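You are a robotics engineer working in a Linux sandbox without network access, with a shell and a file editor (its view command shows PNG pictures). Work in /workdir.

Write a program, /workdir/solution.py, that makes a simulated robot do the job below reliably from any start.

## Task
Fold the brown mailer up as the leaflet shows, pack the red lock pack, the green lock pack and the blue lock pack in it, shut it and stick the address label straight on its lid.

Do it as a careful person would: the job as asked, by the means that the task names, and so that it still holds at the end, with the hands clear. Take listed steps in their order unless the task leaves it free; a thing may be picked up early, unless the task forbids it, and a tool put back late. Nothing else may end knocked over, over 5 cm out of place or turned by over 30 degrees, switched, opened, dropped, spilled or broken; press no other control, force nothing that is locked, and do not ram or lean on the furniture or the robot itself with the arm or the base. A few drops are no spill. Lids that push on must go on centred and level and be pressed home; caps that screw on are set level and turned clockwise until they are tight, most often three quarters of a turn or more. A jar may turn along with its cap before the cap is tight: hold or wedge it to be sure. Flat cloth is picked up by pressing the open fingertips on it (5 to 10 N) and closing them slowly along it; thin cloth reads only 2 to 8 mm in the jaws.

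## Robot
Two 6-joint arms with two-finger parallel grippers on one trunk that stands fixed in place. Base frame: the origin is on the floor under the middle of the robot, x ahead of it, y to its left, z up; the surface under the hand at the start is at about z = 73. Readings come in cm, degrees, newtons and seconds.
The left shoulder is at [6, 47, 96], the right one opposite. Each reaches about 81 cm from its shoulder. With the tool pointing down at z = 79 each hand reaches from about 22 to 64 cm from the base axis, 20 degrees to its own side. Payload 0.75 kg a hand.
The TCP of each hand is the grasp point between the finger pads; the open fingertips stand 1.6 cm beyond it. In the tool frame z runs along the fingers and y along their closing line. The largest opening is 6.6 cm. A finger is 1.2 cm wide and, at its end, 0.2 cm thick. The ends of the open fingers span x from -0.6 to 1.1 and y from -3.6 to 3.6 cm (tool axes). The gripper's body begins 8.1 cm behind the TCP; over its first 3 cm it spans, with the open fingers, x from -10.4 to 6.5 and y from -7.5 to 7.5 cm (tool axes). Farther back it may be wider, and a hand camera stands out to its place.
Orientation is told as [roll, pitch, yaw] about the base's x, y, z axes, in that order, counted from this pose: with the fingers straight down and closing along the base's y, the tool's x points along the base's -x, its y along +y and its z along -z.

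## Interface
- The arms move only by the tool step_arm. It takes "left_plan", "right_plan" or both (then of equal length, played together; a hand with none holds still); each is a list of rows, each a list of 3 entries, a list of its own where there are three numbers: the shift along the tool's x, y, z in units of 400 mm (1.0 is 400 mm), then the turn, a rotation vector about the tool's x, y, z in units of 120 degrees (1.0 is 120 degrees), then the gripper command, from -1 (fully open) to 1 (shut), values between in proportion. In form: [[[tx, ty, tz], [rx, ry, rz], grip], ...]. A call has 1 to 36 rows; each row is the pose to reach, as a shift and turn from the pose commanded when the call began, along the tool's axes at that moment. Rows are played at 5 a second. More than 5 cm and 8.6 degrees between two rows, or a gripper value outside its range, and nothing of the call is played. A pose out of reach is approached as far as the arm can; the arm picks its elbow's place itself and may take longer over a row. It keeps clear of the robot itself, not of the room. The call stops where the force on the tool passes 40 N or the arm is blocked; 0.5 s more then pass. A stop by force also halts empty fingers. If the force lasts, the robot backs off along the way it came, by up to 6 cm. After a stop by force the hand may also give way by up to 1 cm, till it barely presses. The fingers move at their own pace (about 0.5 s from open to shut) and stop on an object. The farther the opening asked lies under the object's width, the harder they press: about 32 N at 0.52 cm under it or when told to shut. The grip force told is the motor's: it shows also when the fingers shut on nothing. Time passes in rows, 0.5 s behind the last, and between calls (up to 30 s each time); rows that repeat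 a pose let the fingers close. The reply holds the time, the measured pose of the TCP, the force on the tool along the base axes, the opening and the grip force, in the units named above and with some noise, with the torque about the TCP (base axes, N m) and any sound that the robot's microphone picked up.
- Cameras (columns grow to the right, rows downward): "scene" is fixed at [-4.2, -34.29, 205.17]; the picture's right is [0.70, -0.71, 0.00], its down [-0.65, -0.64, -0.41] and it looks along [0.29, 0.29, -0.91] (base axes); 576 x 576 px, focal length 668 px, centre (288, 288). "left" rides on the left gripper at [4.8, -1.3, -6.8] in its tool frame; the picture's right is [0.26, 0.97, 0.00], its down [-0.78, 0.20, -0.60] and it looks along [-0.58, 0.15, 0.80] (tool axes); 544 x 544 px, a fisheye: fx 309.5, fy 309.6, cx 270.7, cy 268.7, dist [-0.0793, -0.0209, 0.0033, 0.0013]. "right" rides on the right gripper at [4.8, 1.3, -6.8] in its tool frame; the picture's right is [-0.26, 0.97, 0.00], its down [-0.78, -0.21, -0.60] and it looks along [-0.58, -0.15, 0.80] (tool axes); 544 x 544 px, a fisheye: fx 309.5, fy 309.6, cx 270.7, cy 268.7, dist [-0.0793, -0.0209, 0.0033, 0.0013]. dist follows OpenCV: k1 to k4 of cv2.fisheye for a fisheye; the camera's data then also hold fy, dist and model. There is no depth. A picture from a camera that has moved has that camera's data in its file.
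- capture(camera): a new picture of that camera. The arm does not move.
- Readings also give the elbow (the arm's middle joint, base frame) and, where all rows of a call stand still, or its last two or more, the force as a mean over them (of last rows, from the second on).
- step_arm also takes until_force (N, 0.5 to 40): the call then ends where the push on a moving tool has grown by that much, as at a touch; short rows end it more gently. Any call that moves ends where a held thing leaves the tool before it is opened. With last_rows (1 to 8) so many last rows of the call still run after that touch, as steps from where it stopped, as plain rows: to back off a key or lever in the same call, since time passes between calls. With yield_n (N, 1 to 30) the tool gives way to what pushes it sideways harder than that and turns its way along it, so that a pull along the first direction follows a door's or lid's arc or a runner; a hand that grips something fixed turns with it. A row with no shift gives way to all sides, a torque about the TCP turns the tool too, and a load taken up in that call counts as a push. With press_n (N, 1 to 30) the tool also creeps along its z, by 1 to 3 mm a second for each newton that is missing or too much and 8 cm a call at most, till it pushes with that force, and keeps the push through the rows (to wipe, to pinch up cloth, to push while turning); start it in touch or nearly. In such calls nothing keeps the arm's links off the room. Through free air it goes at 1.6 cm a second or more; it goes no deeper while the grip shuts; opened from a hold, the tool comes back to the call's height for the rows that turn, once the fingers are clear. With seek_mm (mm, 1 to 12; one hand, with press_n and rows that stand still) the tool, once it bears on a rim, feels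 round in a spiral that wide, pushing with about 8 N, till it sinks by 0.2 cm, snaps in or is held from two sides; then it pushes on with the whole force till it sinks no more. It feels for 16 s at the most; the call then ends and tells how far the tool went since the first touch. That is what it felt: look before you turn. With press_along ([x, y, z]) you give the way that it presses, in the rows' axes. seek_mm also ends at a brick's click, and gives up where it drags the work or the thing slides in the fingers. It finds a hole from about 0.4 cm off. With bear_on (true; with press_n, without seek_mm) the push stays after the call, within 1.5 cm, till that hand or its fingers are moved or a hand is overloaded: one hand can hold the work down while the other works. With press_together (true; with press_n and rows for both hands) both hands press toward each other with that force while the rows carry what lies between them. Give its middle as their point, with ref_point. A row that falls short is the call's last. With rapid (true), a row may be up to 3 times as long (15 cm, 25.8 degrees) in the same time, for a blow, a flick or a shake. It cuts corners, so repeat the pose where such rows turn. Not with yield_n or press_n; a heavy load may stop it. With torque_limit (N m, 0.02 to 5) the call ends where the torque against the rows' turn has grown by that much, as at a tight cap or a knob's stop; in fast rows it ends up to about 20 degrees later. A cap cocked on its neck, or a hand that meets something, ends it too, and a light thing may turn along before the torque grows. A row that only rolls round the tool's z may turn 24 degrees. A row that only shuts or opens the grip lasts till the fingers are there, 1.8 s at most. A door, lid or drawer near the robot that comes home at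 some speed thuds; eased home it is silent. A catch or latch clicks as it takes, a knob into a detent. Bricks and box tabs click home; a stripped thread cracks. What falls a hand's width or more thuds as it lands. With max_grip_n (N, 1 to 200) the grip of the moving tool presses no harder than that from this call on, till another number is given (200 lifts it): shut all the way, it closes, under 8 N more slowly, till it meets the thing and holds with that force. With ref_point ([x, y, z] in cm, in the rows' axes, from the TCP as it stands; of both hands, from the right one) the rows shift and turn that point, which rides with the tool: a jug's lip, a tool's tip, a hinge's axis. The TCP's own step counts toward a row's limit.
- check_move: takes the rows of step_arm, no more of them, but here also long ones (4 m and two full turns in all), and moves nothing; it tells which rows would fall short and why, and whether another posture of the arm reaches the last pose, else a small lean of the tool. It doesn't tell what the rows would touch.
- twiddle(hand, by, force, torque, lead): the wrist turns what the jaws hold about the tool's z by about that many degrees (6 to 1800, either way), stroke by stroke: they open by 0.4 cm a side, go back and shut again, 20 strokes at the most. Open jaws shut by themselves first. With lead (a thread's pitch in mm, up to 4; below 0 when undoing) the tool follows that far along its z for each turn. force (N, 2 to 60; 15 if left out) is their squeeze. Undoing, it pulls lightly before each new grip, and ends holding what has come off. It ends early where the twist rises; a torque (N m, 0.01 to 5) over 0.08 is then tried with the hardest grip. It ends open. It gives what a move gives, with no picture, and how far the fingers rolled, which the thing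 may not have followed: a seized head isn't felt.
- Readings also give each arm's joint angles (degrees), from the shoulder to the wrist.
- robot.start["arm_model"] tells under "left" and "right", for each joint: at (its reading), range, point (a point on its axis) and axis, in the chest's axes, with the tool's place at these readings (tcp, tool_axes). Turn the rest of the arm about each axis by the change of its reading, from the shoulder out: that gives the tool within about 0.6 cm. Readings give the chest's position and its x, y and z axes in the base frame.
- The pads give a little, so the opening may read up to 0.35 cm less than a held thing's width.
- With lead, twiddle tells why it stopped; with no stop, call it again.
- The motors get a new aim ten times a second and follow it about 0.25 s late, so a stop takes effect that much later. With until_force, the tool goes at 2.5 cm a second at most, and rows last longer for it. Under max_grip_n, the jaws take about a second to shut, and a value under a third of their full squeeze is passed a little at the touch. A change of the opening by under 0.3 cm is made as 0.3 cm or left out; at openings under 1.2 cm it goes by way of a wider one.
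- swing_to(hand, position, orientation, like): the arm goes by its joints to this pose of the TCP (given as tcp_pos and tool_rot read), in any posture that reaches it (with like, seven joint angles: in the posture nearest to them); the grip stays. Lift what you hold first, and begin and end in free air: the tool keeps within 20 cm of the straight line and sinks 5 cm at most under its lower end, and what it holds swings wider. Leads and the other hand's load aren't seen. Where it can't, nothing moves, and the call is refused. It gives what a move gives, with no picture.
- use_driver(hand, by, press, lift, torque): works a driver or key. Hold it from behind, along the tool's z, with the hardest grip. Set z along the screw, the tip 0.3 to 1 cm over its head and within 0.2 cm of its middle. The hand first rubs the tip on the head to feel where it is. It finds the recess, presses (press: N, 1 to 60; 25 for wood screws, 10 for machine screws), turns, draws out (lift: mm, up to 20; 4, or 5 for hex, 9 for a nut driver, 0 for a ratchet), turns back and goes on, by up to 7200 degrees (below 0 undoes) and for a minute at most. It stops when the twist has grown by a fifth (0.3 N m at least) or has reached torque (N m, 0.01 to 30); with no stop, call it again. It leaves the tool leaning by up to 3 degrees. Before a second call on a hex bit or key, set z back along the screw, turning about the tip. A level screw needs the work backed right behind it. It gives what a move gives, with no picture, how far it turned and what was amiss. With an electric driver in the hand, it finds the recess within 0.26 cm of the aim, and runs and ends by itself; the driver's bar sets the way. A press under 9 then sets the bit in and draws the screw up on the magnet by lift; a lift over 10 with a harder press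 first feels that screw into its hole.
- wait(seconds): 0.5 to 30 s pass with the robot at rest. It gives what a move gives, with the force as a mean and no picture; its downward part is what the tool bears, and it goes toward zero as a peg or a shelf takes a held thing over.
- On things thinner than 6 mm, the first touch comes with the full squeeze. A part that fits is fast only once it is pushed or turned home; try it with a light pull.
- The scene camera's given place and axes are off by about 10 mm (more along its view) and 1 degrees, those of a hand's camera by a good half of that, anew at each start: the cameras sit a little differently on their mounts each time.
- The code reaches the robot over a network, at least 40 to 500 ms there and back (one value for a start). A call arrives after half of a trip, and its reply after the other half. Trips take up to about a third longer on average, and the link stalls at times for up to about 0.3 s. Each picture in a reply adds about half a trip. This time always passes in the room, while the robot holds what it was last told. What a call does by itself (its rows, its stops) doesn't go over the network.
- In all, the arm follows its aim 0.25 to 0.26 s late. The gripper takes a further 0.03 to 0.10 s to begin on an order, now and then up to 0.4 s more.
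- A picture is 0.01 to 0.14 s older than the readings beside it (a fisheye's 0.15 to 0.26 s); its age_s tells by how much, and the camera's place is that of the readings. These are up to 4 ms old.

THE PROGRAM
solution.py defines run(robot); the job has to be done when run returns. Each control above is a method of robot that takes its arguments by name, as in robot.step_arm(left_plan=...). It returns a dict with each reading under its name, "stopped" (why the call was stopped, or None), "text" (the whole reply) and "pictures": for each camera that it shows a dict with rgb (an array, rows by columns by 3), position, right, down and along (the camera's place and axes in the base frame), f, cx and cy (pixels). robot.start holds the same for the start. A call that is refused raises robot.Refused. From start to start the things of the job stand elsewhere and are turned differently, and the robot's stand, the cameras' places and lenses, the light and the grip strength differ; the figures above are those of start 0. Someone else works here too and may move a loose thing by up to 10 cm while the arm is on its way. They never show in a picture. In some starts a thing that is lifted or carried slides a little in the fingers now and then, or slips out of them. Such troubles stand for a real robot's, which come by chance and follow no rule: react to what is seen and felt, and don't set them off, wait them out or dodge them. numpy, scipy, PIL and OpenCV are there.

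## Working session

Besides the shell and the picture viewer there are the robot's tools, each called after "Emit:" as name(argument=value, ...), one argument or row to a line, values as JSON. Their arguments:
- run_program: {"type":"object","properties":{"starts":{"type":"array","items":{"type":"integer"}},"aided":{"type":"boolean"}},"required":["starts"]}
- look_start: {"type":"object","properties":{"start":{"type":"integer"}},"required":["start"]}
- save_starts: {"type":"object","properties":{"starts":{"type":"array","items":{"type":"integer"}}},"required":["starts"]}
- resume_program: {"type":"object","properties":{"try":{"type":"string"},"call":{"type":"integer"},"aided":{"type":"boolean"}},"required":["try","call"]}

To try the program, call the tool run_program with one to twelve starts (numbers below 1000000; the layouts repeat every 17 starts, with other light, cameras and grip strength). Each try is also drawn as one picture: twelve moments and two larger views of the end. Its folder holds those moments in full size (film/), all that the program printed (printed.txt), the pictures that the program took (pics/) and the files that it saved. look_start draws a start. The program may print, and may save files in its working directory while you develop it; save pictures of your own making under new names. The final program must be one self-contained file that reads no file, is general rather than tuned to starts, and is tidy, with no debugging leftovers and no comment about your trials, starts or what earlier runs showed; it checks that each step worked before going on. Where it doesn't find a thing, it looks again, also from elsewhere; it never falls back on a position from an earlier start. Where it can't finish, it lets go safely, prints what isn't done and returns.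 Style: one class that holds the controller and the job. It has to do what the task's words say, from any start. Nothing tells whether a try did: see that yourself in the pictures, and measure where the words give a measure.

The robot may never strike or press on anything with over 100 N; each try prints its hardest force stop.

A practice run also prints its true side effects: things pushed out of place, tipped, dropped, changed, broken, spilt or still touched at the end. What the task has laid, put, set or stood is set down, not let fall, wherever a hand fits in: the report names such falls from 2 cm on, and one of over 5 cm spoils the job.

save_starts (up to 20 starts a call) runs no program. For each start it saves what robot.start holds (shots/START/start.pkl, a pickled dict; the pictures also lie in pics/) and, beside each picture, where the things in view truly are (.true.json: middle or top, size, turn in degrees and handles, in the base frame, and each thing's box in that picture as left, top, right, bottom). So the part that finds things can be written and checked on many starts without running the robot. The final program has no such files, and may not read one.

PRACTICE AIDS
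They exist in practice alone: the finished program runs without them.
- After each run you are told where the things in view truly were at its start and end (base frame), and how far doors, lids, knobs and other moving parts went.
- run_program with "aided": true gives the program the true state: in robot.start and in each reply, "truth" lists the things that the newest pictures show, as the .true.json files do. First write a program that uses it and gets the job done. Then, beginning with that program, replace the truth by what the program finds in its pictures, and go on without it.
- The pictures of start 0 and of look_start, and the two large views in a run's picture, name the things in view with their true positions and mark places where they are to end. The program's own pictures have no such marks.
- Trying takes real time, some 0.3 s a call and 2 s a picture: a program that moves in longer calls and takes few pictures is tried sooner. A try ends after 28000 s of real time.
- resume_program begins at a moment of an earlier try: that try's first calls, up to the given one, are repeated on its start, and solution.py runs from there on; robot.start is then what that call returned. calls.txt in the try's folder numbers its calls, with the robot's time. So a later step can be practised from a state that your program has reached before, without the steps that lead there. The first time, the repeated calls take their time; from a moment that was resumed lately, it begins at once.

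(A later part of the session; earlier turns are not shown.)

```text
truly, parts that move: brown mailer left inner wall turns from 90 (shut) to 0 (open) degrees: 0 at the start, 0 to 110.5 on the way, 97.3 at the end; brown mailer left wall top turns from 90 (shut) to 0 (open) degrees: 0 at the start, -0.5 to 95.2 on the way, 82 at the end; brown mailer left outer wall turns from 90 (shut) to 0 (open) degrees: -0 at the start, -0.2 to 90.4 on the way, 89.6 at the end; brown mailer left back ear turns from 90 (shut) to 0 (open) degrees: 0 at the start, -78.8 to 144 on the way, 89.5 at the end; brown mailer right back ear turns from 90 (shut) to 0 (open) degrees: 0 at the start, -51.9 to 144.6 on the way, 89.5 at the end; brown mailer back wall turns from 90 (shut) to 0 (open) degrees: -0 at the start, -0.1 to 116.7 on the way, 90.8 at the end; brown mailer left front ear turns from 90 (shut) to 0 (open) degrees: -0 at the start, -55.5 to 149.1 on the way, 89.5 at the end; brown mailer left lid wing turns from 90 (shut) to 0 (open) degrees: 0 at the start, -1.2 to 172 on the way, 89.1 at the end
The mailer is folded, packed, shut and labelled.

start 103: the program ran to its end; ended at 985 s after 433 calls; force stops 0; side effects: none; picture: runs/101_start103/film.png
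truly, at the start (base frame, cm): brown mailer middle [25.8, 3.1, 73.1], turned -69.0 degrees; red lock pack middle [43.1, 15.8, 74.3], turned -174.0 degrees; brown mailer inside top [26.2, 3.3, 73.3], turned -69.0 degrees; green lock pack middle [31.3, 27.7, 74.0], turned -151.0 degrees; blue lock pack middle [52.3, 27.7, 74.0], turned 166.0 degrees; address label middle [26.6, -35.8, 80.5], turned -93.0 degrees; brown mailer right back ear middle [38.4, -4.5, 73.1], turned to 0.0 degrees (shut 90.0, open 0.0); brown mailer right outer wall middle [30.4, -8.5, 73.1], turned to -0.0 degrees (shut 90.0, open 0.0); brown mailer right wall top middle [31.7, -11.8, 73.1], turned to -0.0 degrees (shut 90.0, open 0.0); brown mailer back wall middle [34.3, 6.4, 73.1], turned to -0.0 degrees (shut 90.0, open 0.0); brown mailer right inner wall middle [32.9, -15.0, 73.1], turned to -0.0 degrees (shut 90.0, open 0.0); brown mailer right lid wing middle [46.4, -0.1, 73.1], turned to 0.0 degrees (shut 90.0, open 0.0); brown mailer right front ear middle [21.8, -11.0, 73.1], turned to -0.0 degrees (shut 90.0, open 0.0); brown mailer lid middle [42.5, 9.7, 73.1], turned to -0.0 degrees (shut 90.0, open 0.0); brown mailer front wall middle [17.4, -0.2, 73.1], turned to 0.0 degrees (shut 90.0, open 0.0); brown mailer left back ear middle [29.9, 17.2, 73.1], turned to 0.0 degrees (shut 90.0, open 0.0)
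truly, at the end (base frame, cm): brown mailer middle [39.7, 0.4, 73.1], turned -89.0 degrees; address label middle [39.8, -1.9, 79.4], turned -89.0 degrees; brown mailer right wall top middle [39.8, -8.7, 79.5], turned to 81.5 degrees (shut 90.0, open 0.0); brown mailer left wall top middle [39.6, 9.4, 79.5], turned to 81.1 degrees (shut 90.0, open 0.0); brown mailer right outer wall middle [39.8, -9.0, 76.3], turned to 89.6 degrees (shut 90.0, open 0.0); brown mailer right inner wall middle [39.8, -8.3, 76.5], turned to 97.8 degrees (shut 90.0, open 0.0); brown mailer right lid wing middle [39.8, -7.3, 76.9], turned to 103.0 degrees (shut 90.0, open 0.0); brown mailer left outer wall middle [39.6, 9.7, 76.3], turned to 89.6 degrees (shut 90.0, open 0.0); brown mailer left lid wing middle [39.7, 8.4, 76.9], turned to 95.2 degrees (shut 90.0, open 0.0); brown mailer left inner wall middle [39.6, 9.0, 76.5], turned to 98.2 degrees (shut 90.0, open 0.0); brown mailer left front ear middle [36.3, 9.3, 76.2], turned to 89.5 degrees (shut 90.0, open 0.0); brown mailer lid middle [39.7, 0.4, 79.2], turned to 91.5 degrees (shut 90.0, open 0.0); brown mailer back wall middle [45.5, 0.4, 76.3], turned to 90.8 degrees (shut 90.0, open 0.0); brown mailer tuck flap middle [34.1, 0.3, 76.2], turned to 88.1 degrees (shut 90.0, open 0.0); brown mailer front wall middle [33.7, 0.3, 76.3], turned to 89.5 degrees (shut 90.0, open 0.0); label feeder middle [30.4, -35.9, 76.7], turned -93.0 degrees
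truly, parts that move: brown mailer right back ear turns from 90 (shut) to 0 (open) degrees: 0 at the start, -51.9 to 142.7 on the way, 89.5 at the end; brown mailer right outer wall turns from 90 (shut) to 0 (open) degrees: -0 at the start, -0.2 to 90.4 on the way, 89.6 at the end; brown mailer right wall top turns from 90 (shut) to 0 (open) degrees: -0 at the start, -0.6 to 98.6 on the way, 81.5 at the end; brown mailer back wall turns from 90 (shut) to 0 (open) degrees: -0 at the start, -0.1 to 107.7 on the way, 90.8 at the end; brown mailer right inner wall turns from 90 (shut) to 0 (open) degrees: -0 at the start, -0 to 109.5 on the way, 97.8 at the end; brown mailer right lid wing turns from 90 (shut) to 0 (open) degrees: 0 at the start, 0 to 172 on the way, 103 at the end; brown mailer right front ear turns from 90 (shut) to 0 (open) degrees: -0 at the start, -45.3 to 150.2 on the way, 89.5 at the end; brown mailer lid turns from 90 (shut) to 0 (open) degrees: -0 at the start, -64.1 to 91.5 on the way, 91.5 at the end
The mailer is folded, packed, shut and labelled.

start 104: the program ran to its end; ended at 939 s after 416 calls; force stops 0; side effects: none; picture: runs/101_start104/film.png
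truly, at the start (base frame, cm): brown mailer middle [23.6, -4.6, 73.1], turned -92.0 degrees; red lock pack middle [39.2, 19.4, 74.0], turned 15.0 degrees; brown mailer inside top [24.0, -4.7, 73.3], turned -92.0 degrees; green lock pack middle [52.0, 22.0, 74.0], turned -85.0 degrees; blue lock pack middle [35.9, 28.6, 74.0], turned 105.0 degrees; address label middle [46.4, -33.5, 80.5], turned -112.0 degrees; brown mailer right back ear middle [32.1, -16.6, 73.1], turned to 0.0 degrees (shut 90.0, open 0.0); brown mailer back wall middle [32.7, -5.0, 73.1], turned to -0.0 degrees (shut 90.0, open 0.0); brown mailer right lid wing middle [41.2, -15.9, 73.1], turned to 0.0 degrees (shut 90.0, open 0.0); brown mailer lid middle [41.5, -5.3, 73.1], turned to -0.0 degrees (shut 90.0, open 0.0); brown mailer right outer wall middle [23.1, -17.1, 73.1], turned to -0.0 degrees (shut 90.0, open 0.0); brown mailer right wall top middle [23.0, -20.6, 73.1], turned to 0.0 degrees (shut 90.0, open 0.0); brown mailer left back ear middle [33.0, 6.6, 73.1], turned to 0.0 degrees (shut 90.0, open 0.0); brown mailer left inner wall middle [24.4, 14.8, 73.1], turned to 0.0 degrees (shut 90.0, open 0.0); brown mailer right inner wall middle [22.9, -24.0, 73.1], turned to 0.0 degrees (shut 90.0, open 0.0); brown mailer left lid wing middle [42.0, 5.2, 73.1], turned to 0.0 degrees (shut 90.0, open 0.0)
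truly, at the end (base frame, cm): brown mailer middle [39.9, 0.5, 73.1], turned -89.0 degrees; address label middle [40.1, -2.2, 79.4], turned -90.0 degrees; brown mailer right wall top middle [40.0, -8.5, 79.5], turned to 80.4 degrees (shut 90.0, open 0.0); brown mailer left wall top middle [39.8, 9.5, 79.5], turned to 81.3 degrees (shut 90.0, open 0.0); brown mailer right outer wall middle [40.0, -8.8, 76.3], turned to 89.6 degrees (shut 90.0, open 0.0); brown mailer right inner wall middle [40.0, -8.1, 76.5], turned to 98.8 degrees (shut 90.0, open 0.0); brown mailer right lid wing middle [40.0, -7.2, 76.9], turned to 103.0 degrees (shut 90.0, open 0.0); brown mailer left outer wall middle [39.8, 9.9, 76.3], turned to 89.6 degrees (shut 90.0, open 0.0); brown mailer left lid wing middle [39.9, 8.6, 76.9], turned to 92.0 degrees (shut 90.0, open 0.0); brown mailer left inner wall middle [39.8, 9.2, 76.5], turned to 97.9 degrees (shut 90.0, open 0.0); brown mailer left front ear middle [36.5, 9.5, 76.2], turned to 89.5 degrees (shut 90.0, open 0.0); brown mailer lid middle [39.9, 0.5, 79.2], turned to 91.5 degrees (shut 90.0, open 0.0); brown mailer back wall middle [45.7, 0.6, 76.3], turned to 90.8 degrees (shut 90.0, open 0.0); label feeder middle [49.9, -34.9, 76.7], turned -112.0 degrees; brown mailer tuck flap middle [34.3, 0.5, 76.2], turned to 88.1 degrees (shut 90.0, open 0.0); brown mailer front wall middle [34.0, 0.5, 76.3], turned to 89.6 degrees (shut 90.0, open 0.0)
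truly, parts that move: brown mailer right back ear turns from 90 (shut) to 0 (open) degrees: 0 at the start, -47.9 to 139.9 on the way, 89.5 at the end; brown mailer back wall turns from 90 (shut) to 0 (open) degrees: -0 at the start, -0.1 to 121.2 on the way, 90.8 at the end; brown mailer right lid wing turns from 90 (shut) to 0 (open) degrees: 0 at the start, 0 to 172 on the way, 103 at the end; brown mailer lid turns from 90 (shut) to 0 (open) degrees: -0 at the start, -57.7 to 91.5 on the way, 91.5 at the end; brown mailer right outer wall turns from 90 (shut) to 0 (open) degrees: -0 at the start, -0.4 to 90.4 on the way, 89.6 at the end; brown mailer right wall top turns from 90 (shut) to 0 (open) degrees: 0 at the start, -0.7 to 97.9 on the way, 80.4 at the end; brown mailer left back ear turns from 90 (shut) to 0 (open) degrees: 0 at the start, -78.8 to 148.9 on the way, 89.5 at the end; brown mailer left inner wall turns from 90 (shut) to 0 (open) degrees: 0 at the start, 0 to 109.8 on the way, 97.9 at the end
The mailer is folded, packed, shut and labelled.

start 105: the program ran to its end; ended at 1051 s after 461 calls; force stops 2, the hardest at 41 N; side effects: order label is still touched; picture: runs/101_start105/film.png
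truly, at the start (base frame, cm): brown mailer middle [27.2, -11.2, 73.1], turned -68.0 degrees; red lock pack middle [32.1, 10.9, 74.0], turned -111.0 degrees; brown mailer inside top [27.6, -11.0, 73.3], turned -68.0 degrees; green lock pack middle [29.3, 20.9, 74.0], turned -160.0 degrees; blue lock pack middle [56.6, 13.8, 74.0], turned 39.0 degrees; address label middle [27.4, -43.7, 80.5], turned -74.0 degrees; brown mailer left back ear middle [31.0, 3.0, 73.1], turned to 0.0 degrees (shut 90.0, open 0.0); brown mailer left inner wall middle [19.8, 6.8, 73.1], turned to 0.0 degrees (shut 90.0, open 0.0); brown mailer left wall top middle [21.1, 3.6, 73.1], turned to 0.0 degrees (shut 90.0, open 0.0); brown mailer right outer wall middle [32.0, -22.7, 73.1], turned to -0.0 degrees (shut 90.0, open 0.0); brown mailer back wall middle [35.6, -7.7, 73.1], turned to -0.0 degrees (shut 90.0, open 0.0); brown mailer right back ear middle [39.9, -18.5, 73.1], turned to 0.0 degrees (shut 90.0, open 0.0); brown mailer left outer wall middle [22.4, 0.4, 73.1], turned to -0.0 degrees (shut 90.0, open 0.0); brown mailer right wall top middle [33.3, -25.9, 73.1], turned to 0.0 degrees (shut 90.0, open 0.0); brown mailer left lid wing middle [39.8, 5.5, 73.1], turned to 0.0 degrees (shut 90.0, open 0.0); brown mailer front wall middle [18.9, -14.6, 73.1], turned to 0.0 degrees (shut 90.0, open 0.0)
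truly, at the end (base frame, cm): address label middle [39.4, -15.9, 89.7], turned -108.0 degrees; brown mailer right wall top middle [37.4, -9.6, 79.5], turned to 81.4 degrees (shut 90.0, open 0.0); brown mailer left wall top middle [38.5, 8.4, 79.5], turned to 83.5 degrees (shut 90.0, open 0.0); brown mailer right outer wall middle [37.4, -10.0, 76.3], turned to 89.6 degrees (shut 90.0, open 0.0); brown mailer right inner wall middle [37.4, -9.3, 76.5], turned to 97.9 degrees (shut 90.0, open 0.0); brown mailer left outer wall middle [38.5, 8.7, 76.3], turned to 89.6 degrees (shut 90.0, open 0.0); brown mailer left lid wing middle [38.5, 7.5, 76.9], turned to 90.6 degrees (shut 90.0, open 0.0); brown mailer left inner wall middle [38.4, 8.0, 76.4], turned to 95.8 degrees (shut 90.0, open 0.0); brown mailer left front ear middle [35.1, 8.5, 76.2], turned to 89.5 degrees (shut 90.0, open 0.0); brown mailer lid middle [38.0, -0.6, 79.2], turned to 91.1 degrees (shut 90.0, open 0.0); brown mailer back wall middle [43.7, -1.0, 76.3], turned to 91.2 degrees (shut 90.0, open 0.0); brown mailer tuck flap middle [32.3, -0.3, 76.2], turned to 88.5 degrees (shut 90.0, open 0.0); brown mailer front wall middle [32.0, -0.3, 76.3], turned to 89.2 degrees (shut 90.0, open 0.0); mailer leaflet middle [70.9, -9.9, 86.9], turned -91.0 degrees; label feeder middle [31.0, -42.7, 76.7], turned -74.0 degrees; yellow buckle middle [41.9, -55.6, 74.0], turned -7.0 degrees
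truly, parts that move: brown mailer left back ear turns from 90 (shut) to 0 (open) degrees: 0 at the start, -78.8 to 149 on the way, 89.5 at the end; brown mailer left inner wall turns from 90 (shut) to 0 (open) degrees: 0 at the start, 0 to 109.2 on the way, 95.8 at the end; brown mailer left wall top turns from 90 (shut) to 0 (open) degrees: 0 at the start, -0.6 to 98 on the way, 83.5 at the end; brown mailer right outer wall turns from 90 (shut) to 0 (open) degrees: -0 at the start, -0.2 to 90.4 on the way, 89.6 at the end; brown mailer back wall turns from 90 (shut) to 0 (open) degrees: -0 at the start, -0.1 to 106.5 on the way, 91.2 at the end; brown mailer right back ear turns from 90 (shut) to 0 (open) degrees: 0 at the start, -70.6 to 132.5 on the way, 89.5 at the end; brown mailer left outer wall turns from 90 (shut) to 0 (open) degrees: -0 at the start, -0.1 to 90.4 on the way, 89.6 at the end; brown mailer right wall top turns from 90 (shut) to 0 (open) degrees: 0 at the start, -1.8 to 97.9 on the way, 81.4 at the end
Stopped, as the label is not seen on the lid. Not done: labelling it.

start 106: the program ran to its end; ended at 957 s after 431 calls; force stops 0; side effects: none; picture: runs/101_start106/film.png
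truly, at the start (base frame, cm): brown mailer middle [28.7, -3.6, 73.1], turned -103.0 degrees; red lock pack middle [26.3, 26.7, 74.0], turned -96.0 degrees; brown mailer inside top [29.1, -3.6, 73.3], turned -103.0 degrees; green lock pack middle [37.5, 25.1, 74.0], turned 89.0 degrees; blue lock pack middle [45.9, 14.7, 74.0], turned -88.0 degrees; address label middle [49.5, -35.0, 80.5], turned -111.0 degrees; brown mailer left wall top middle [32.3, 12.0, 73.1], turned to 0.0 degrees (shut 90.0, open 0.0); brown mailer left inner wall middle [33.1, 15.4, 73.1], turned to 0.0 degrees (shut 90.0, open 0.0); brown mailer left outer wall middle [31.5, 8.6, 73.1], turned to -0.0 degrees (shut 90.0, open 0.0); brown mailer left front ear middle [22.7, 9.8, 73.1], turned to -0.0 degrees (shut 90.0, open 0.0); brown mailer left back ear middle [40.0, 5.7, 73.1], turned to 0.0 degrees (shut 90.0, open 0.0); brown mailer right outer wall middle [25.8, -15.7, 73.1], turned to -0.0 degrees (shut 90.0, open 0.0); brown mailer front wall middle [19.9, -1.5, 73.1], turned to 0.0 degrees (shut 90.0, open 0.0); brown mailer back wall middle [37.5, -5.6, 73.1], turned to -0.0 degrees (shut 90.0, open 0.0); brown mailer right front ear middle [17.4, -12.8, 73.1], turned to -0.0 degrees (shut 90.0, open 0.0); brown mailer right wall top middle [25.0, -19.1, 73.1], turned to 0.0 degrees (shut 90.0, open 0.0)
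truly, at the end (base frame, cm): brown mailer middle [39.4, 0.7, 73.1], turned -89.0 degrees; address label middle [39.4, -1.6, 79.4], turned -89.0 degrees; brown mailer right wall top middle [39.6, -8.3, 79.5], turned to 82.6 degrees (shut 90.0, open 0.0); brown mailer left wall top middle [39.2, 9.8, 79.5], turned to 81.1 degrees (shut 90.0, open 0.0); brown mailer right outer wall middle [39.6, -8.6, 76.3], turned to 89.6 degrees (shut 90.0, open 0.0); brown mailer right inner wall middle [39.6, -7.9, 76.4], turned to 96.7 degrees (shut 90.0, open 0.0); brown mailer right lid wing middle [39.6, -6.9, 76.9], turned to 103.1 degrees (shut 90.0, open 0.0); brown mailer left outer wall middle [39.2, 10.1, 76.3], turned to 89.6 degrees (shut 90.0, open 0.0); brown mailer left lid wing middle [39.3, 8.7, 76.9], turned to 95.1 degrees (shut 90.0, open 0.0); brown mailer left inner wall middle [39.2, 9.4, 76.5], turned to 98.2 degrees (shut 90.0, open 0.0); brown mailer left front ear middle [35.9, 9.7, 76.2], turned to 89.5 degrees (shut 90.0, open 0.0); brown mailer lid middle [39.4, 0.7, 79.2], turned to 91.5 degrees (shut 90.0, open 0.0); brown mailer back wall middle [45.2, 0.9, 76.3], turned to 90.8 degrees (shut 90.0, open 0.0); brown mailer tuck flap middle [33.8, 0.6, 76.2], turned to 88.1 degrees (shut 90.0, open 0.0); brown mailer front wall middle [33.5, 0.6, 76.3], turned to 89.5 degrees (shut 90.0, open 0.0); label feeder middle [53.1, -36.4, 76.7], turned -111.0 degrees
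truly, parts that move: brown mailer left wall top turns from 90 (shut) to 0 (open) degrees: 0 at the start, -0.3 to 97.7 on the way, 81.1 at the end; brown mailer left inner wall turns from 90 (shut) to 0 (open) degrees: 0 at the start, 0 to 109.8 on the way, 98.2 at the end; brown mailer left outer wall turns from 90 (shut) to 0 (open) degrees: -0 at the start, -0.1 to 90.4 on the way, 89.6 at the end; brown mailer left front ear turns from 90 (shut) to 0 (open) degrees: -0 at the start, -44.8 to 146.5 on the way, 89.5 at the end; brown mailer left back ear turns from 90 (shut) to 0 (open) degrees: 0 at the start, -78.8 to 142.5 on the way, 89.5 at the end; brown mailer right outer wall turns from 90 (shut) to 0 (open) degrees: -0 at the start, -0.2 to 90.4 on the way, 89.6 at the end; brown mailer front wall turns from 90 (shut) to 0 (open) degrees: 0 at the start, 0 to 151 on the way, 89.5 at the end; brown mailer back wall turns from 90 (shut) to 0 (open) degrees: -0 at the start, -0.1 to 121.7 on the way, 90.8 at the end
The mailer is folded, packed, shut and labelled.

start 107: the program ran to its end; ended at 478 s after 228 calls; force stops 1, the hardest at 40 N; side effects: none; picture: runs/101_start107/film.png
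truly, at the start (base frame, cm): brown mailer middle [25.8, 4.2, 73.1], turned -72.0 degrees; red lock pack middle [28.0, 29.5, 74.0], turned -87.0 degrees; brown mailer inside top [26.2, 4.4, 73.3], turned -72.0 degrees; green lock pack middle [39.0, 31.0, 74.0], turned 113.0 degrees; blue lock pack middle [47.7, 21.6, 74.2], turned 121.0 degrees; address label middle [33.9, -33.7, 80.5], turned -81.0 degrees; brown mailer right outer wall middle [29.7, -7.6, 73.1], turned to -0.0 degrees (shut 90.0, open 0.0); brown mailer right wall top middle [30.8, -10.9, 73.1], turned to -0.0 degrees (shut 90.0, open 0.0); brown mailer right back ear middle [37.9, -4.0, 73.2], turned to -0.0 degrees (shut 90.0, open 0.0); brown mailer right front ear middle [21.0, -9.6, 73.1], turned to -0.0 degrees (shut 90.0, open 0.0); brown mailer back wall middle [34.4, 7.1, 73.1], turned to -0.0 degrees (shut 90.0, open 0.0); brown mailer right inner wall middle [31.9, -14.2, 73.1], turned to -0.0 degrees (shut 90.0, open 0.0); brown mailer left lid wing middle [39.6, 19.9, 73.1], turned to 0.0 degrees (shut 90.0, open 0.0); brown mailer front wall middle [17.2, 1.4, 73.1], turned to 0.0 degrees (shut 90.0, open 0.0); brown mailer left back ear middle [30.6, 18.1, 73.1], turned to 0.0 degrees (shut 90.0, open 0.0); brown mailer right lid wing middle [46.2, -0.1, 73.1], turned to 0.0 degrees (shut 90.0, open 0.0)
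truly, at the end (base frame, cm): brown mailer middle [35.6, 0.8, 73.2], turned -84.0 degrees; red lock pack middle [55.1, 24.5, 74.0], turned 90.0 degrees; brown mailer inside top [35.9, 0.9, 73.3], turned -84.0 degrees; green lock pack middle [55.3, 17.3, 74.0], turned 90.0 degrees; blue lock pack middle [55.7, 31.3, 74.0], turned 90.0 degrees; address label middle [33.9, -33.7, 80.5], turned -81.0 degrees; brown mailer left lid wing middle [44.9, 12.3, 84.1], turned to 14.4 degrees (shut 90.0, open 0.0); brown mailer right lid wing middle [47.4, -8.6, 83.7], turned to -0.5 degrees (shut 90.0, open 0.0); brown mailer right front ear middle [29.7, -11.2, 76.2], turned to -23.4 degrees (shut 90.0, open 0.0); brown mailer right back ear middle [44.6, -9.4, 75.9], turned to -36.6 degrees (shut 90.0, open 0.0); brown mailer right inner wall middle [37.5, -18.5, 73.1], turned to 0.3 degrees (shut 90.0, open 0.0); brown mailer right wall top middle [37.1, -15.1, 73.2], turned to -0.2 degrees (shut 90.0, open 0.0); brown mailer left back ear middle [42.3, 12.7, 75.9], turned to -34.5 degrees (shut 90.0, open 0.0); brown mailer right outer wall middle [36.8, -11.6, 73.2], turned to -0.1 degrees (shut 90.0, open 0.0); brown mailer left inner wall middle [33.6, 20.2, 73.2], turned to 0.2 degrees (shut 90.0, open 0.0); brown mailer left wall top middle [34.0, 16.8, 73.2], turned to 0.1 degrees (shut 90.0, open 0.0)
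truly, parts that move: brown mailer right outer wall turns from 90 (shut) to 0 (open) degrees: -0 at the start, -2 to 2.4 on the way, -0.1 at the end; brown mailer right wall top turns from 90 (shut) to 0 (open) degrees: -0 at the start, -0.5 to 2.9 on the way, -0.2 at the end; brown mailer right back ear turns from 90 (shut) to 0 (open) degrees: -0 at the start, -47.7 to 0.1 on the way, -36.6 at the end; brown mailer right front ear turns from 90 (shut) to 0 (open) degrees: -0 at the start, -45.4 to 1.9 on the way, -23.4 at the end; brown mailer back wall turns from 90 (shut) to 0 (open) degrees: -0 at the start, -0.1 to 130.7 on the way, 130.7 at the end; brown mailer right inner wall turns from 90 (shut) to 0 (open) degrees: -0 at the start, -0 to 3.8 on the way, 0.3 at the end; brown mailer left lid wing turns from 90 (shut) to 0 (open) degrees: 0 at the start, 0 to 40.9 on the way, 14.4 at the end; brown mailer front wall turns from 90 (shut) to 0 (open) degrees: 0 at the start, 0 to 151.2 on the way, 89.6 at the end
Stopped, as the mailer could not be brought into place. Not done: folding the mailer, packing it, shutting it, labelling it.

start 108: the program ran to its end; ended at 1034 s after 457 calls; force stops 1, the hardest at 40 N; side effects: none; picture: runs/101_start108/film.png
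truly, at the start (base frame, cm): brown mailer middle [27.4, -3.2, 73.1], turned -95.0 degrees; red lock pack middle [33.2, 27.3, 74.0], turned -103.0 degrees; brown mailer inside top [27.8, -3.2, 73.3], turned -95.0 degrees; green lock pack middle [59.7, 28.6, 74.0], turned 35.0 degrees; blue lock pack middle [51.9, 14.5, 74.0], turned 54.0 degrees; address label middle [33.4, -31.8, 80.5], turned -90.0 degrees; brown mailer left inner wall middle [29.3, 16.1, 73.1], turned to 0.0 degrees (shut 90.0, open 0.0); brown mailer left wall top middle [28.9, 12.7, 73.1], turned to 0.0 degrees (shut 90.0, open 0.0); brown mailer right outer wall middle [26.2, -15.6, 73.1], turned to -0.0 degrees (shut 90.0, open 0.0); brown mailer left back ear middle [37.4, 7.5, 73.1], turned to 0.0 degrees (shut 90.0, open 0.0); brown mailer left outer wall middle [28.6, 9.2, 73.1], turned to -0.0 degrees (shut 90.0, open 0.0); brown mailer right wall top middle [25.9, -19.1, 73.1], turned to 0.0 degrees (shut 90.0, open 0.0); brown mailer right back ear middle [35.2, -15.6, 73.1], turned to 0.0 degrees (shut 90.0, open 0.0); brown mailer back wall middle [36.4, -4.1, 73.1], turned to -0.0 degrees (shut 90.0, open 0.0); brown mailer right front ear middle [17.4, -13.9, 73.1], turned to -0.0 degrees (shut 90.0, open 0.0); brown mailer front wall middle [18.4, -2.3, 73.1], turned to 0.0 degrees (shut 90.0, open 0.0)
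truly, at the end (base frame, cm): brown mailer middle [39.6, 0.8, 73.1], turned -90.0 degrees; address label middle [39.5, -1.4, 79.4], turned -89.0 degrees; brown mailer right wall top middle [39.7, -8.2, 79.5], turned to 81.1 degrees (shut 90.0, open 0.0); brown mailer left wall top middle [39.6, 9.8, 79.5], turned to 81.4 degrees (shut 90.0, open 0.0); brown mailer right outer wall middle [39.7, -8.5, 76.3], turned to 89.6 degrees (shut 90.0, open 0.0); brown mailer right inner wall middle [39.7, -7.8, 76.5], turned to 98.2 degrees (shut 90.0, open 0.0); brown mailer right lid wing middle [39.7, -6.9, 76.9], turned to 103.1 degrees (shut 90.0, open 0.0); brown mailer left outer wall middle [39.6, 10.2, 76.3], turned to 89.6 degrees (shut 90.0, open 0.0); brown mailer left lid wing middle [39.7, 8.9, 76.9], turned to 92.5 degrees (shut 90.0, open 0.0); brown mailer left inner wall middle [39.6, 9.5, 76.5], turned to 97.9 degrees (shut 90.0, open 0.0); brown mailer left front ear middle [36.3, 9.8, 76.2], turned to 89.5 degrees (shut 90.0, open 0.0); label feeder middle [37.2, -31.8, 76.7], turned -90.0 degrees; brown mailer lid middle [39.7, 0.8, 79.2], turned to 91.5 degrees (shut 90.0, open 0.0); brown mailer back wall middle [45.5, 0.9, 76.3], turned to 90.8 degrees (shut 90.0, open 0.0); brown mailer tuck flap middle [34.0, 0.8, 76.2], turned to 88.1 degrees (shut 90.0, open 0.0); brown mailer front wall middle [33.7, 0.8, 76.3], turned to 89.5 degrees (shut 90.0, open 0.0)
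truly, parts that move: brown mailer left inner wall turns from 90 (shut) to 0 (open) degrees: 0 at the start, -0.4 to 110.5 on the way, 97.9 at the end; brown mailer left wall top turns from 90 (shut) to 0 (open) degrees: 0 at the start, -0.6 to 96.6 on the way, 81.4 at the end; brown mailer right outer wall turns from 90 (shut) to 0 (open) degrees: -0 at the start, -0.4 to 90.4 on the way, 89.6 at the end; brown mailer left back ear turns from 90 (shut) to 0 (open) degrees: 0 at the start, -78.8 to 145.3 on the way, 89.5 at the end; brown mailer left outer wall turns from 90 (shut) to 0 (open) degrees: -0 at the start, -0.2 to 90.4 on the way, 89.6 at the end; brown mailer right wall top turns from 90 (shut) to 0 (open) degrees: 0 at the start, -2.9 to 97.8 on the way, 81.1 at the end; brown mailer right back ear turns from 90 (shut) to 0 (open) degrees: 0 at the start, -49.4 to 144.2 on the way, 89.5 at the end; brown mailer back wall turns from 90 (shut) to 0 (open) degrees: -0 at the start, -0.1 to 103.3 on the way, 90.8 at the end
The mailer is folded, packed, shut and labelled.

start 109: the program ran to its end; ended at 1246 s after 554 calls; force stops 3, the hardest at 46 N; side effects: none; picture: runs/101_start109/film.png
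truly, at the start (base frame, cm): brown mailer middle [30.5, -5.2, 73.1], turned -53.0 degrees; red lock pack middle [28.2, 18.0, 74.0], turned -102.0 degrees; brown mailer inside top [30.8, -4.9, 73.3], turned -53.0 degrees; green lock pack middle [46.4, 23.3, 74.0], turned -79.0 degrees; blue lock pack middle [50.7, 10.7, 74.3], turned -58.0 degrees; address label middle [43.7, -37.4, 80.5], turned -71.0 degrees; brown mailer left back ear middle [30.7, 9.5, 73.1], turned to 0.0 degrees (shut 90.0, open 0.0); brown mailer left lid wing middle [38.6, 14.1, 73.1], turned to 0.0 degrees (shut 90.0, open 0.0); brown mailer right front ear middle [30.4, -19.8, 73.1], turned to -0.0 degrees (shut 90.0, open 0.0); brown mailer right outer wall middle [38.0, -15.2, 73.1], turned to -0.0 degrees (shut 90.0, open 0.0); brown mailer right wall top middle [40.1, -17.9, 73.1], turned to 0.0 degrees (shut 90.0, open 0.0); brown mailer front wall middle [23.3, -10.6, 73.1], turned to 0.0 degrees (shut 90.0, open 0.0); brown mailer left wall top middle [20.9, 7.6, 73.1], turned to 0.0 degrees (shut 90.0, open 0.0); brown mailer left outer wall middle [23.0, 4.8, 73.1], turned to -0.0 degrees (shut 90.0, open 0.0); brown mailer left inner wall middle [18.9, 10.3, 73.1], turned to 0.0 degrees (shut 90.0, open 0.0); brown mailer right inner wall middle [42.2, -20.7, 73.1], turned to 0.0 degrees (shut 90.0, open 0.0)
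truly, at the end (base frame, cm): brown mailer middle [38.5, 0.7, 73.1], turned -89.0 degrees; address label middle [38.7, -2.0, 79.4], turned -89.0 degrees; brown mailer right wall top middle [38.7, -8.4, 79.5], turned to 82.8 degrees (shut 90.0, open 0.0); brown mailer left wall top middle [38.4, 9.7, 79.5], turned to 80.5 degrees (shut 90.0, open 0.0); brown mailer right outer wall middle [38.7, -8.7, 76.3], turned to 89.6 degrees (shut 90.0, open 0.0); brown mailer left outer wall middle [38.4, 10.0, 76.3], turned to 89.6 degrees (shut 90.0, open 0.0); brown mailer left inner wall middle [38.4, 9.3, 76.5], turned to 98.8 degrees (shut 90.0, open 0.0); brown mailer right inner wall middle [38.7, -8.0, 76.4], turned to 96.5 degrees (shut 90.0, open 0.0); brown mailer right lid wing middle [38.7, -7.0, 76.9], turned to 102.4 degrees (shut 90.0, open 0.0); brown mailer left lid wing middle [38.5, 8.4, 76.9], turned to 102.7 degrees (shut 90.0, open 0.0); brown mailer left front ear middle [35.1, 9.6, 76.2], turned to 89.5 degrees (shut 90.0, open 0.0); brown mailer lid middle [38.6, 0.7, 79.2], turned to 91.5 degrees (shut 90.0, open 0.0); brown mailer back wall middle [44.4, 0.8, 76.3], turned to 90.9 degrees (shut 90.0, open 0.0); label feeder middle [47.3, -36.2, 76.7], turned -71.0 degrees; brown mailer tuck flap middle [32.9, 0.6, 76.2], turned to 88.1 degrees (shut 90.0, open 0.0); brown mailer front wall middle [32.6, 0.6, 76.3], turned to 89.4 degrees (shut 90.0, open 0.0)
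truly, parts that move: brown mailer left back ear turns from 90 (shut) to 0 (open) degrees: 0 at the start, -78.8 to 149.4 on the way, 89.5 at the end; brown mailer left lid wing turns from 90 (shut) to 0 (open) degrees: 0 at the start, 0 to 172 on the way, 102.7 at the end; brown mailer right front ear turns from 90 (shut) to 0 (open) degrees: -0 at the start, -29.3 to 154.5 on the way, 89.5 at the end; brown mailer right outer wall turns from 90 (shut) to 0 (open) degrees: -0 at the start, -0.3 to 90.4 on the way, 89.6 at the end; brown mailer right wall top turns from 90 (shut) to 0 (open) degrees: 0 at the start, -0.7 to 98 on the way, 82.8 at the end; brown mailer front wall turns from 90 (shut) to 0 (open) degrees: 0 at the start, 0 to 147.3 on the way, 89.4 at the end; brown mailer left wall top turns from 90 (shut) to 0 (open) degrees: 0 at the start, -0.4 to 92.5 on the way, 80.5 at the end; brown mailer left outer wall turns from 90 (shut) to 0 (open) degrees: -0 at the start, -0.1 to 90.4 on the way, 89.6 at the end
The mailer is folded, packed, shut and labelled.

start 110: the program ran to its end; ended at 1024 s after 450 calls; force stops 1, the hardest at 40 N; side effects: none; picture: runs/101_start110/film.png
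truly, at the start (base frame, cm): brown mailer middle [29.6, -7.0, 73.1], turned -91.0 degrees; red lock pack middle [31.5, 23.4, 74.0], turned -171.0 degrees; brown mailer inside top [30.0, -7.0, 73.3], turned -91.0 degrees; green lock pack middle [64.4, 24.0, 74.0], turned 76.0 degrees; blue lock pack middle [48.1, 14.5, 74.0], turned -61.0 degrees; address label middle [43.5, -35.4, 80.5], turned -68.0 degrees; brown mailer left inner wall middle [29.9, 12.5, 73.1], turned to 0.0 degrees (shut 90.0, open 0.0); brown mailer left wall top middle [29.8, 9.0, 73.1], turned to 0.0 degrees (shut 90.0, open 0.0); brown mailer left back ear middle [38.7, 4.5, 73.1], turned to 0.0 degrees (shut 90.0, open 0.0); brown mailer left outer wall middle [29.8, 5.5, 73.1], turned to -0.0 degrees (shut 90.0, open 0.0); brown mailer left lid wing middle [47.7, 3.3, 73.1], turned to 0.0 degrees (shut 90.0, open 0.0); brown mailer right outer wall middle [29.4, -19.5, 73.1], turned to -0.0 degrees (shut 90.0, open 0.0); brown mailer right back ear middle [38.3, -18.7, 73.1], turned to 0.0 degrees (shut 90.0, open 0.0); brown mailer back wall middle [38.6, -7.1, 73.1], turned to -0.0 degrees (shut 90.0, open 0.0); brown mailer right wall top middle [29.3, -22.9, 73.1], turned to 0.0 degrees (shut 90.0, open 0.0); brown mailer left front ear middle [20.8, 4.8, 73.1], turned to -0.0 degrees (shut 90.0, open 0.0)
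truly, at the end (base frame, cm): brown mailer middle [39.4, 1.1, 73.1], turned -90.0 degrees; address label middle [39.6, -1.6, 79.4], turned -90.0 degrees; brown mailer right wall top middle [39.4, -7.9, 79.5], turned to 80.6 degrees (shut 90.0, open 0.0); brown mailer left wall top middle [39.4, 10.1, 79.5], turned to 79.2 degrees (shut 90.0, open 0.0); brown mailer right outer wall middle [39.4, -8.2, 76.3], turned to 89.6 degrees (shut 90.0, open 0.0); brown mailer right inner wall middle [39.4, -7.5, 76.5], turned to 98.6 degrees (shut 90.0, open 0.0); brown mailer right lid wing middle [39.5, -6.6, 76.9], turned to 103.0 degrees (shut 90.0, open 0.0); brown mailer left outer wall middle [39.4, 10.5, 76.3], turned to 89.7 degrees (shut 90.0, open 0.0); brown mailer left inner wall middle [39.4, 9.7, 76.5], turned to 100.0 degrees (shut 90.0, open 0.0); brown mailer left lid wing middle [39.5, 8.8, 76.9], turned to 102.9 degrees (shut 90.0, open 0.0); brown mailer left front ear middle [36.1, 10.1, 76.2], turned to 89.5 degrees (shut 90.0, open 0.0); brown mailer lid middle [39.5, 1.1, 79.2], turned to 91.5 degrees (shut 90.0, open 0.0); label feeder middle [47.1, -34.0, 76.7], turned -68.0 degrees; brown mailer back wall middle [45.2, 1.1, 76.3], turned to 90.8 degrees (shut 90.0, open 0.0); brown mailer tuck flap middle [33.8, 1.1, 76.2], turned to 88.1 degrees (shut 90.0, open 0.0); brown mailer front wall middle [33.5, 1.1, 76.3], turned to 89.5 degrees (shut 90.0, open 0.0)
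truly, parts that move: brown mailer left inner wall turns from 90 (shut) to 0 (open) degrees: 0 at the start, 0 to 110 on the way, 100 at the end; brown mailer left wall top turns from 90 (shut) to 0 (open) degrees: 0 at the start, -0.7 to 94.4 on the way, 79.2 at the end; brown mailer left back ear turns from 90 (shut) to 0 (open) degrees: 0 at the start, -78.8 to 145.4 on the way, 89.5 at the end; brown mailer left outer wall turns from 90 (shut) to 0 (open) degrees: -0 at the start, -0.3 to 90.4 on the way, 89.7 at the end; brown mailer left lid wing turns from 90 (shut) to 0 (open) degrees: 0 at the start, 0 to 172 on the way, 102.9 at the end; brown mailer right outer wall turns from 90 (shut) to 0 (open) degrees: -0 at the start, -0.5 to 90.4 on the way, 89.6 at the end; brown mailer right back ear turns from 90 (shut) to 0 (open) degrees: 0 at the start, -56.5 to 139.6 on the way, 89.5 at the end; brown mailer back wall turns from 90 (shut) to 0 (open) degrees: -0 at the start, -0.1 to 99.4 on the way, 90.8 at the end
The mailer is folded, packed, shut and labelled.

start 111: the program ran to its end; ended at 1330 s after 552 calls; force stops 0; side effects: none; picture: runs/101_start111/film.png
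truly, at the start (base frame, cm): brown mailer middle [30.3, 0.9, 73.2], turned -68.0 degrees; red lock pack middle [32.4, 25.9, 74.0], turned 6.0 degrees; brown mailer inside top [30.6, 1.0, 73.3], turned -68.0 degrees; green lock pack middle [50.2, 15.8, 74.3], turned -3.0 degrees; blue lock pack middle [57.0, 16.5, 74.2], turned 172.0 degrees; address label middle [33.4, -36.6, 80.5], turned -97.0 degrees; brown mailer left back ear middle [34.1, 15.0, 73.2], turned to 0.0 degrees (shut 90.0, open 0.0); brown mailer left lid wing middle [42.9, 17.5, 73.1], turned to 0.0 degrees (shut 90.0, open 0.0); brown mailer back wall middle [38.7, 4.3, 73.2], turned to 0.0 degrees (shut 90.0, open 0.0); brown mailer lid middle [46.9, 7.7, 73.1], turned to -0.0 degrees (shut 90.0, open 0.0); brown mailer left outer wall middle [25.5, 12.4, 73.2], turned to 0.0 degrees (shut 90.0, open 0.0); brown mailer left wall top middle [24.2, 15.6, 73.2], turned to -0.0 degrees (shut 90.0, open 0.0); brown mailer left inner wall middle [22.9, 18.8, 73.2], turned to -0.0 degrees (shut 90.0, open 0.0); brown mailer right outer wall middle [35.0, -10.7, 73.2], turned to -0.0 degrees (shut 90.0, open 0.0); brown mailer right wall top middle [36.3, -13.9, 73.2], turned to -0.0 degrees (shut 90.0, open 0.0); brown mailer tuck flap middle [54.7, 10.9, 73.1], turned to -0.0 degrees (shut 90.0, open 0.0)
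truly, at the end (base frame, cm): brown mailer middle [39.5, 1.1, 73.1], turned -90.0 degrees; address label middle [39.6, -1.8, 79.4], turned -90.0 degrees; brown mailer right wall top middle [39.5, -7.9, 79.5], turned to 82.7 degrees (shut 90.0, open 0.0); brown mailer left wall top middle [39.5, 10.2, 79.5], turned to 82.2 degrees (shut 90.0, open 0.0); brown mailer right outer wall middle [39.5, -8.2, 76.3], turned to 89.6 degrees (shut 90.0, open 0.0); brown mailer right inner wall middle [39.5, -7.5, 76.4], turned to 96.6 degrees (shut 90.0, open 0.0); brown mailer right lid wing middle [39.6, -6.5, 76.9], turned to 103.1 degrees (shut 90.0, open 0.0); brown mailer left outer wall middle [39.5, 10.5, 76.3], turned to 89.6 degrees (shut 90.0, open 0.0); brown mailer left lid wing middle [39.6, 9.2, 76.9], turned to 94.8 degrees (shut 90.0, open 0.0); brown mailer left inner wall middle [39.5, 9.8, 76.4], turned to 97.1 degrees (shut 90.0, open 0.0); brown mailer left front ear middle [36.2, 10.2, 76.2], turned to 89.5 degrees (shut 90.0, open 0.0); brown mailer lid middle [39.6, 1.1, 79.2], turned to 91.5 degrees (shut 90.0, open 0.0); brown mailer back wall middle [45.4, 1.2, 76.3], turned to 90.8 degrees (shut 90.0, open 0.0); brown mailer tuck flap middle [33.9, 1.1, 76.2], turned to 88.1 degrees (shut 90.0, open 0.0); brown mailer front wall middle [33.6, 1.1, 76.3], turned to 89.5 degrees (shut 90.0, open 0.0); label feeder middle [37.2, -37.1, 76.7], turned -97.0 degrees
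truly, parts that move: brown mailer left back ear turns from 90 (shut) to 0 (open) degrees: 0 at the start, -78.8 to 147.5 on the way, 89.5 at the end; brown mailer left lid wing turns from 90 (shut) to 0 (open) degrees: 0 at the start, 0 to 172 on the way, 94.8 at the end; brown mailer back wall turns from 90 (shut) to 0 (open) degrees: 0 at the start, -0.1 to 119.2 on the way, 90.8 at the end; brown mailer lid turns from 90 (shut) to 0 (open) degrees: -0 at the start, -65.4 to 91.5 on the way, 91.5 at the end; brown mailer left outer wall turns from 90 (shut) to 0 (open) degrees: 0 at the start, -0.3 to 90.4 on the way, 89.6 at the end; brown mailer left wall top turns from 90 (shut) to 0 (open) degrees: -0 at the start, -0.3 to 98.2 on the way, 82.2 at the end; brown mailer left inner wall turns from 90 (shut) to 0 (open) degrees: -0 at the start, -0.1 to 109.5 on the way, 97.1 at the end; brown mailer right outer wall turns from 90 (shut) to 0 (open) degrees: -0 at the start, -0.2 to 90.4 on the way, 89.6 at the end
The mailer is folded, packed, shut and labelled.
```

View /workdir/runs/101_start100/film.png

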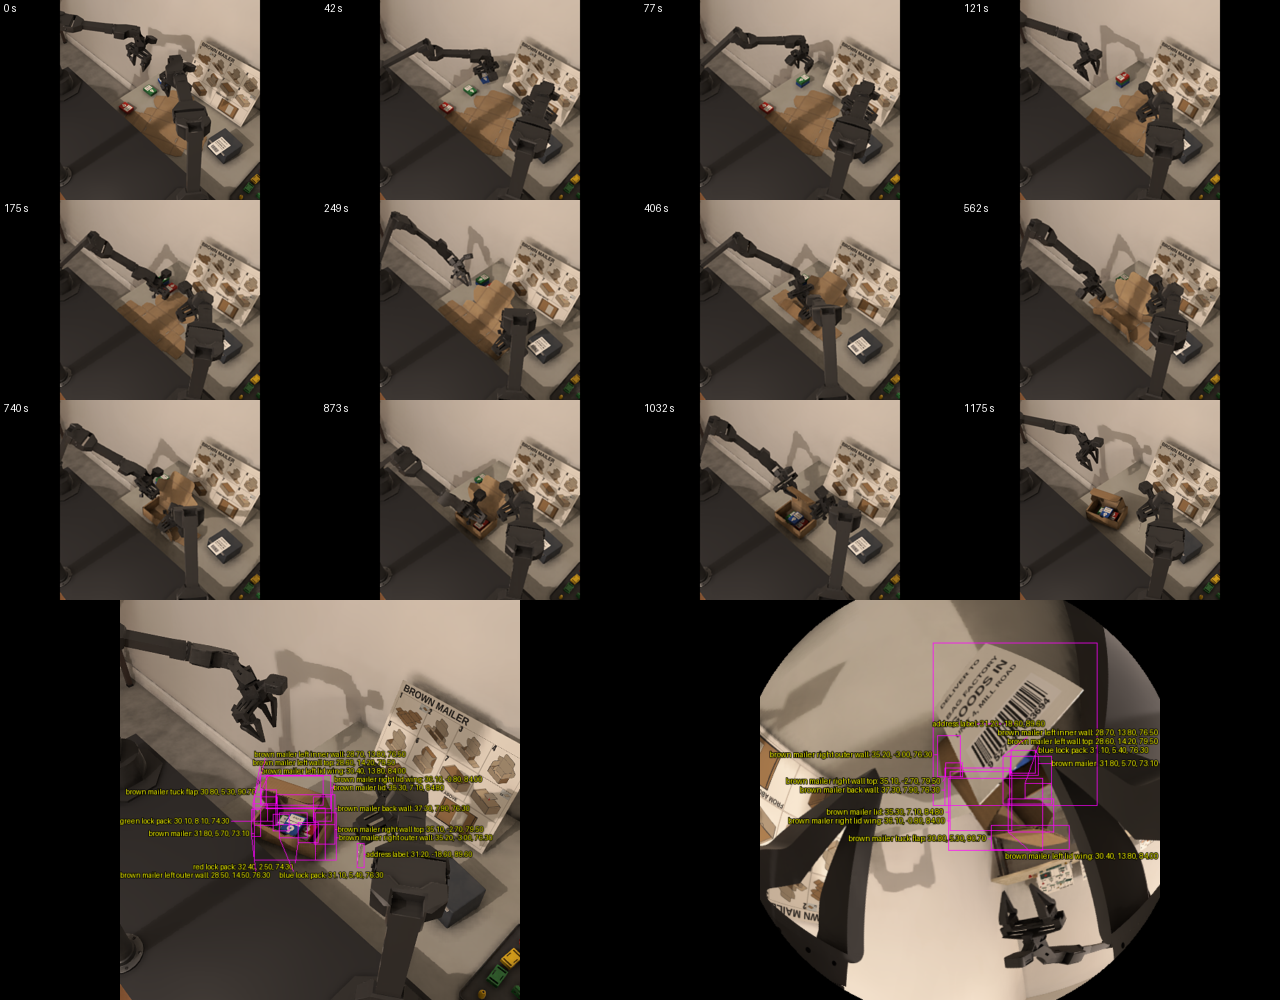

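```bash
cd /workdir; cp solution.py tmp/sol_101.py; cp -r src tmp/src_101; ls runs/101_start100 runs/101_start100/film; ls runs/101_start100/pics | tail -40 | tr '\n' ' '; tail -110 runs/101_start100/calls.txt | cut -c1-170
```

```text
runs/101_start100:
calls.txt
film
film.png
pics
printed.txt
solution.py

runs/101_start100/film:
00_0s.png
01_42s.png
02_77s.png
03_121s.png
04_175s.png
05_249s.png
06_406s.png
07_562s.png
08_740s.png
09_873s.png
10_1032s.png
11_1175s.png
436_left.json 436_left.png 437_right.json 437_right.png 464_left.json 464_left.png 465_right.json 465_right.png 470_left.json 470_left.png 471_right.json 471_right.png 476_left.json 476_left.png 477_right.json 477_right.png 492_left.json 492_left.png 493_right.json 493_right.png 498_left.json 498_left.png 499_right.json 499_right.png 502_right.json 502_right.png 512_left.json 512_left.png 514_left.json 514_left.png 516_right.json 516_right.png 518_right.json 518_right.png 520_right.json 520_right.png 522_right.json 522_right.png 524_right.json 524_right.png 360 908.3 s step_arm
361 908.6 s capture
362 911.0 s step_arm
363 918.9 s step_arm
364 925.6 s step_arm
365 926.0 s capture
366 927.6 s step_arm
367 928.9 s step_arm
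368 930.5 s step_arm
369 931.8 s step_arm
370 932.1 s capture
371 933.8 s step_arm
372 936.1 s step_arm
373 937.1 s step_arm
374 939.7 s step_arm
375 940.9 s step_arm
376 942.4 s step_arm
377 944.4 s step_arm
378 945.9 s step_arm
379 947.3 s step_arm
380 947.6 s capture
381 950.0 s step_arm
382 954.2 s step_arm
383 954.5 s capture
384 955.0 s capture
385 958.4 s step_arm
386 960.2 s step_arm
387 963.1 s step_arm
388 967.5 s step_arm
389 973.8 s step_arm
390 979.5 s step_arm
391 983.0 s step_arm
392 985.2 s step_arm
393 988.1 s step_arm
394 990.9 s step_arm
395 994.1 s step_arm
396 997.1 s step_arm
397 998.8 s step_arm
398 1000.2 s step_arm
399 1003.2 s step_arm
400 1005.1 s step_arm
401 1007.9 s step_arm
402 1011.2 s step_arm
403 1014.2 s step_arm
404 1015.8 s step_arm
405 1017.3 s step_arm
406 1032.1 s wait
407 1036.9 s step_arm
408 1040.0 s step_arm
409 1040.4 s capture
410 1040.9 s capture
411 1046.7 s step_arm
412 1051.2 s step_arm
413 1054.0 s step_arm
414 1057.5 s step_arm
415 1057.9 s capture
416 1058.4 s capture
417 1064.2 s step_arm
418 1070.1 s step_arm
419 1072.1 s step_arm
420 1076.2 s step_arm
421 1076.5 s capture
422 1077.1 s capture
423 1082.8 s step_arm
424 1084.5 s step_arm
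425 1085.5 s step_arm
426 1086.6 s step_arm
427 1087.8 s step_arm
428 1088.8 s step_arm
429 1090.2 s step_arm
430 1096.2 s step_arm
431 1098.4 s step_arm
432 1099.8 s step_arm
433 1103.5 s step_arm
434 1105.5 s step_arm
435 1109.8 s step_arm
436 1110.1 s capture
437 1110.7 s capture
438 1114.3 s step_arm
439 1117.8 s step_arm
440 1119.8 s step_arm
441 1122.3 s step_arm
442 1122.6 s capture
443 1123.1 s capture
444 1127.3 s step_arm
445 1128.4 s step_arm
446 1128.7 s capture
447 1130.4 s step_arm
448 1131.4 s step_arm
449 1133.5 s step_arm
450 1136.8 s step_arm
451 1139.6 s step_arm
452 1143.2 s step_arm
453 1144.2 s step_arm
454 1147.2 s step_arm
455 1147.6 s capture
456 1150.5 s step_arm
457 1150.8 s capture
458 1156.1 s step_arm
459 1156.4 s capture
460 1158.5 s step_arm
461 1158.8 s capture
462 1161.3 s step_arm
463 1161.7 s capture
464 1163.9 s step_arm
465 1164.3 s capture
466 1166.9 s step_arm
467 1167.3 s capture
468 1169.8 s step_arm
469 1174.6 s step_arm
```

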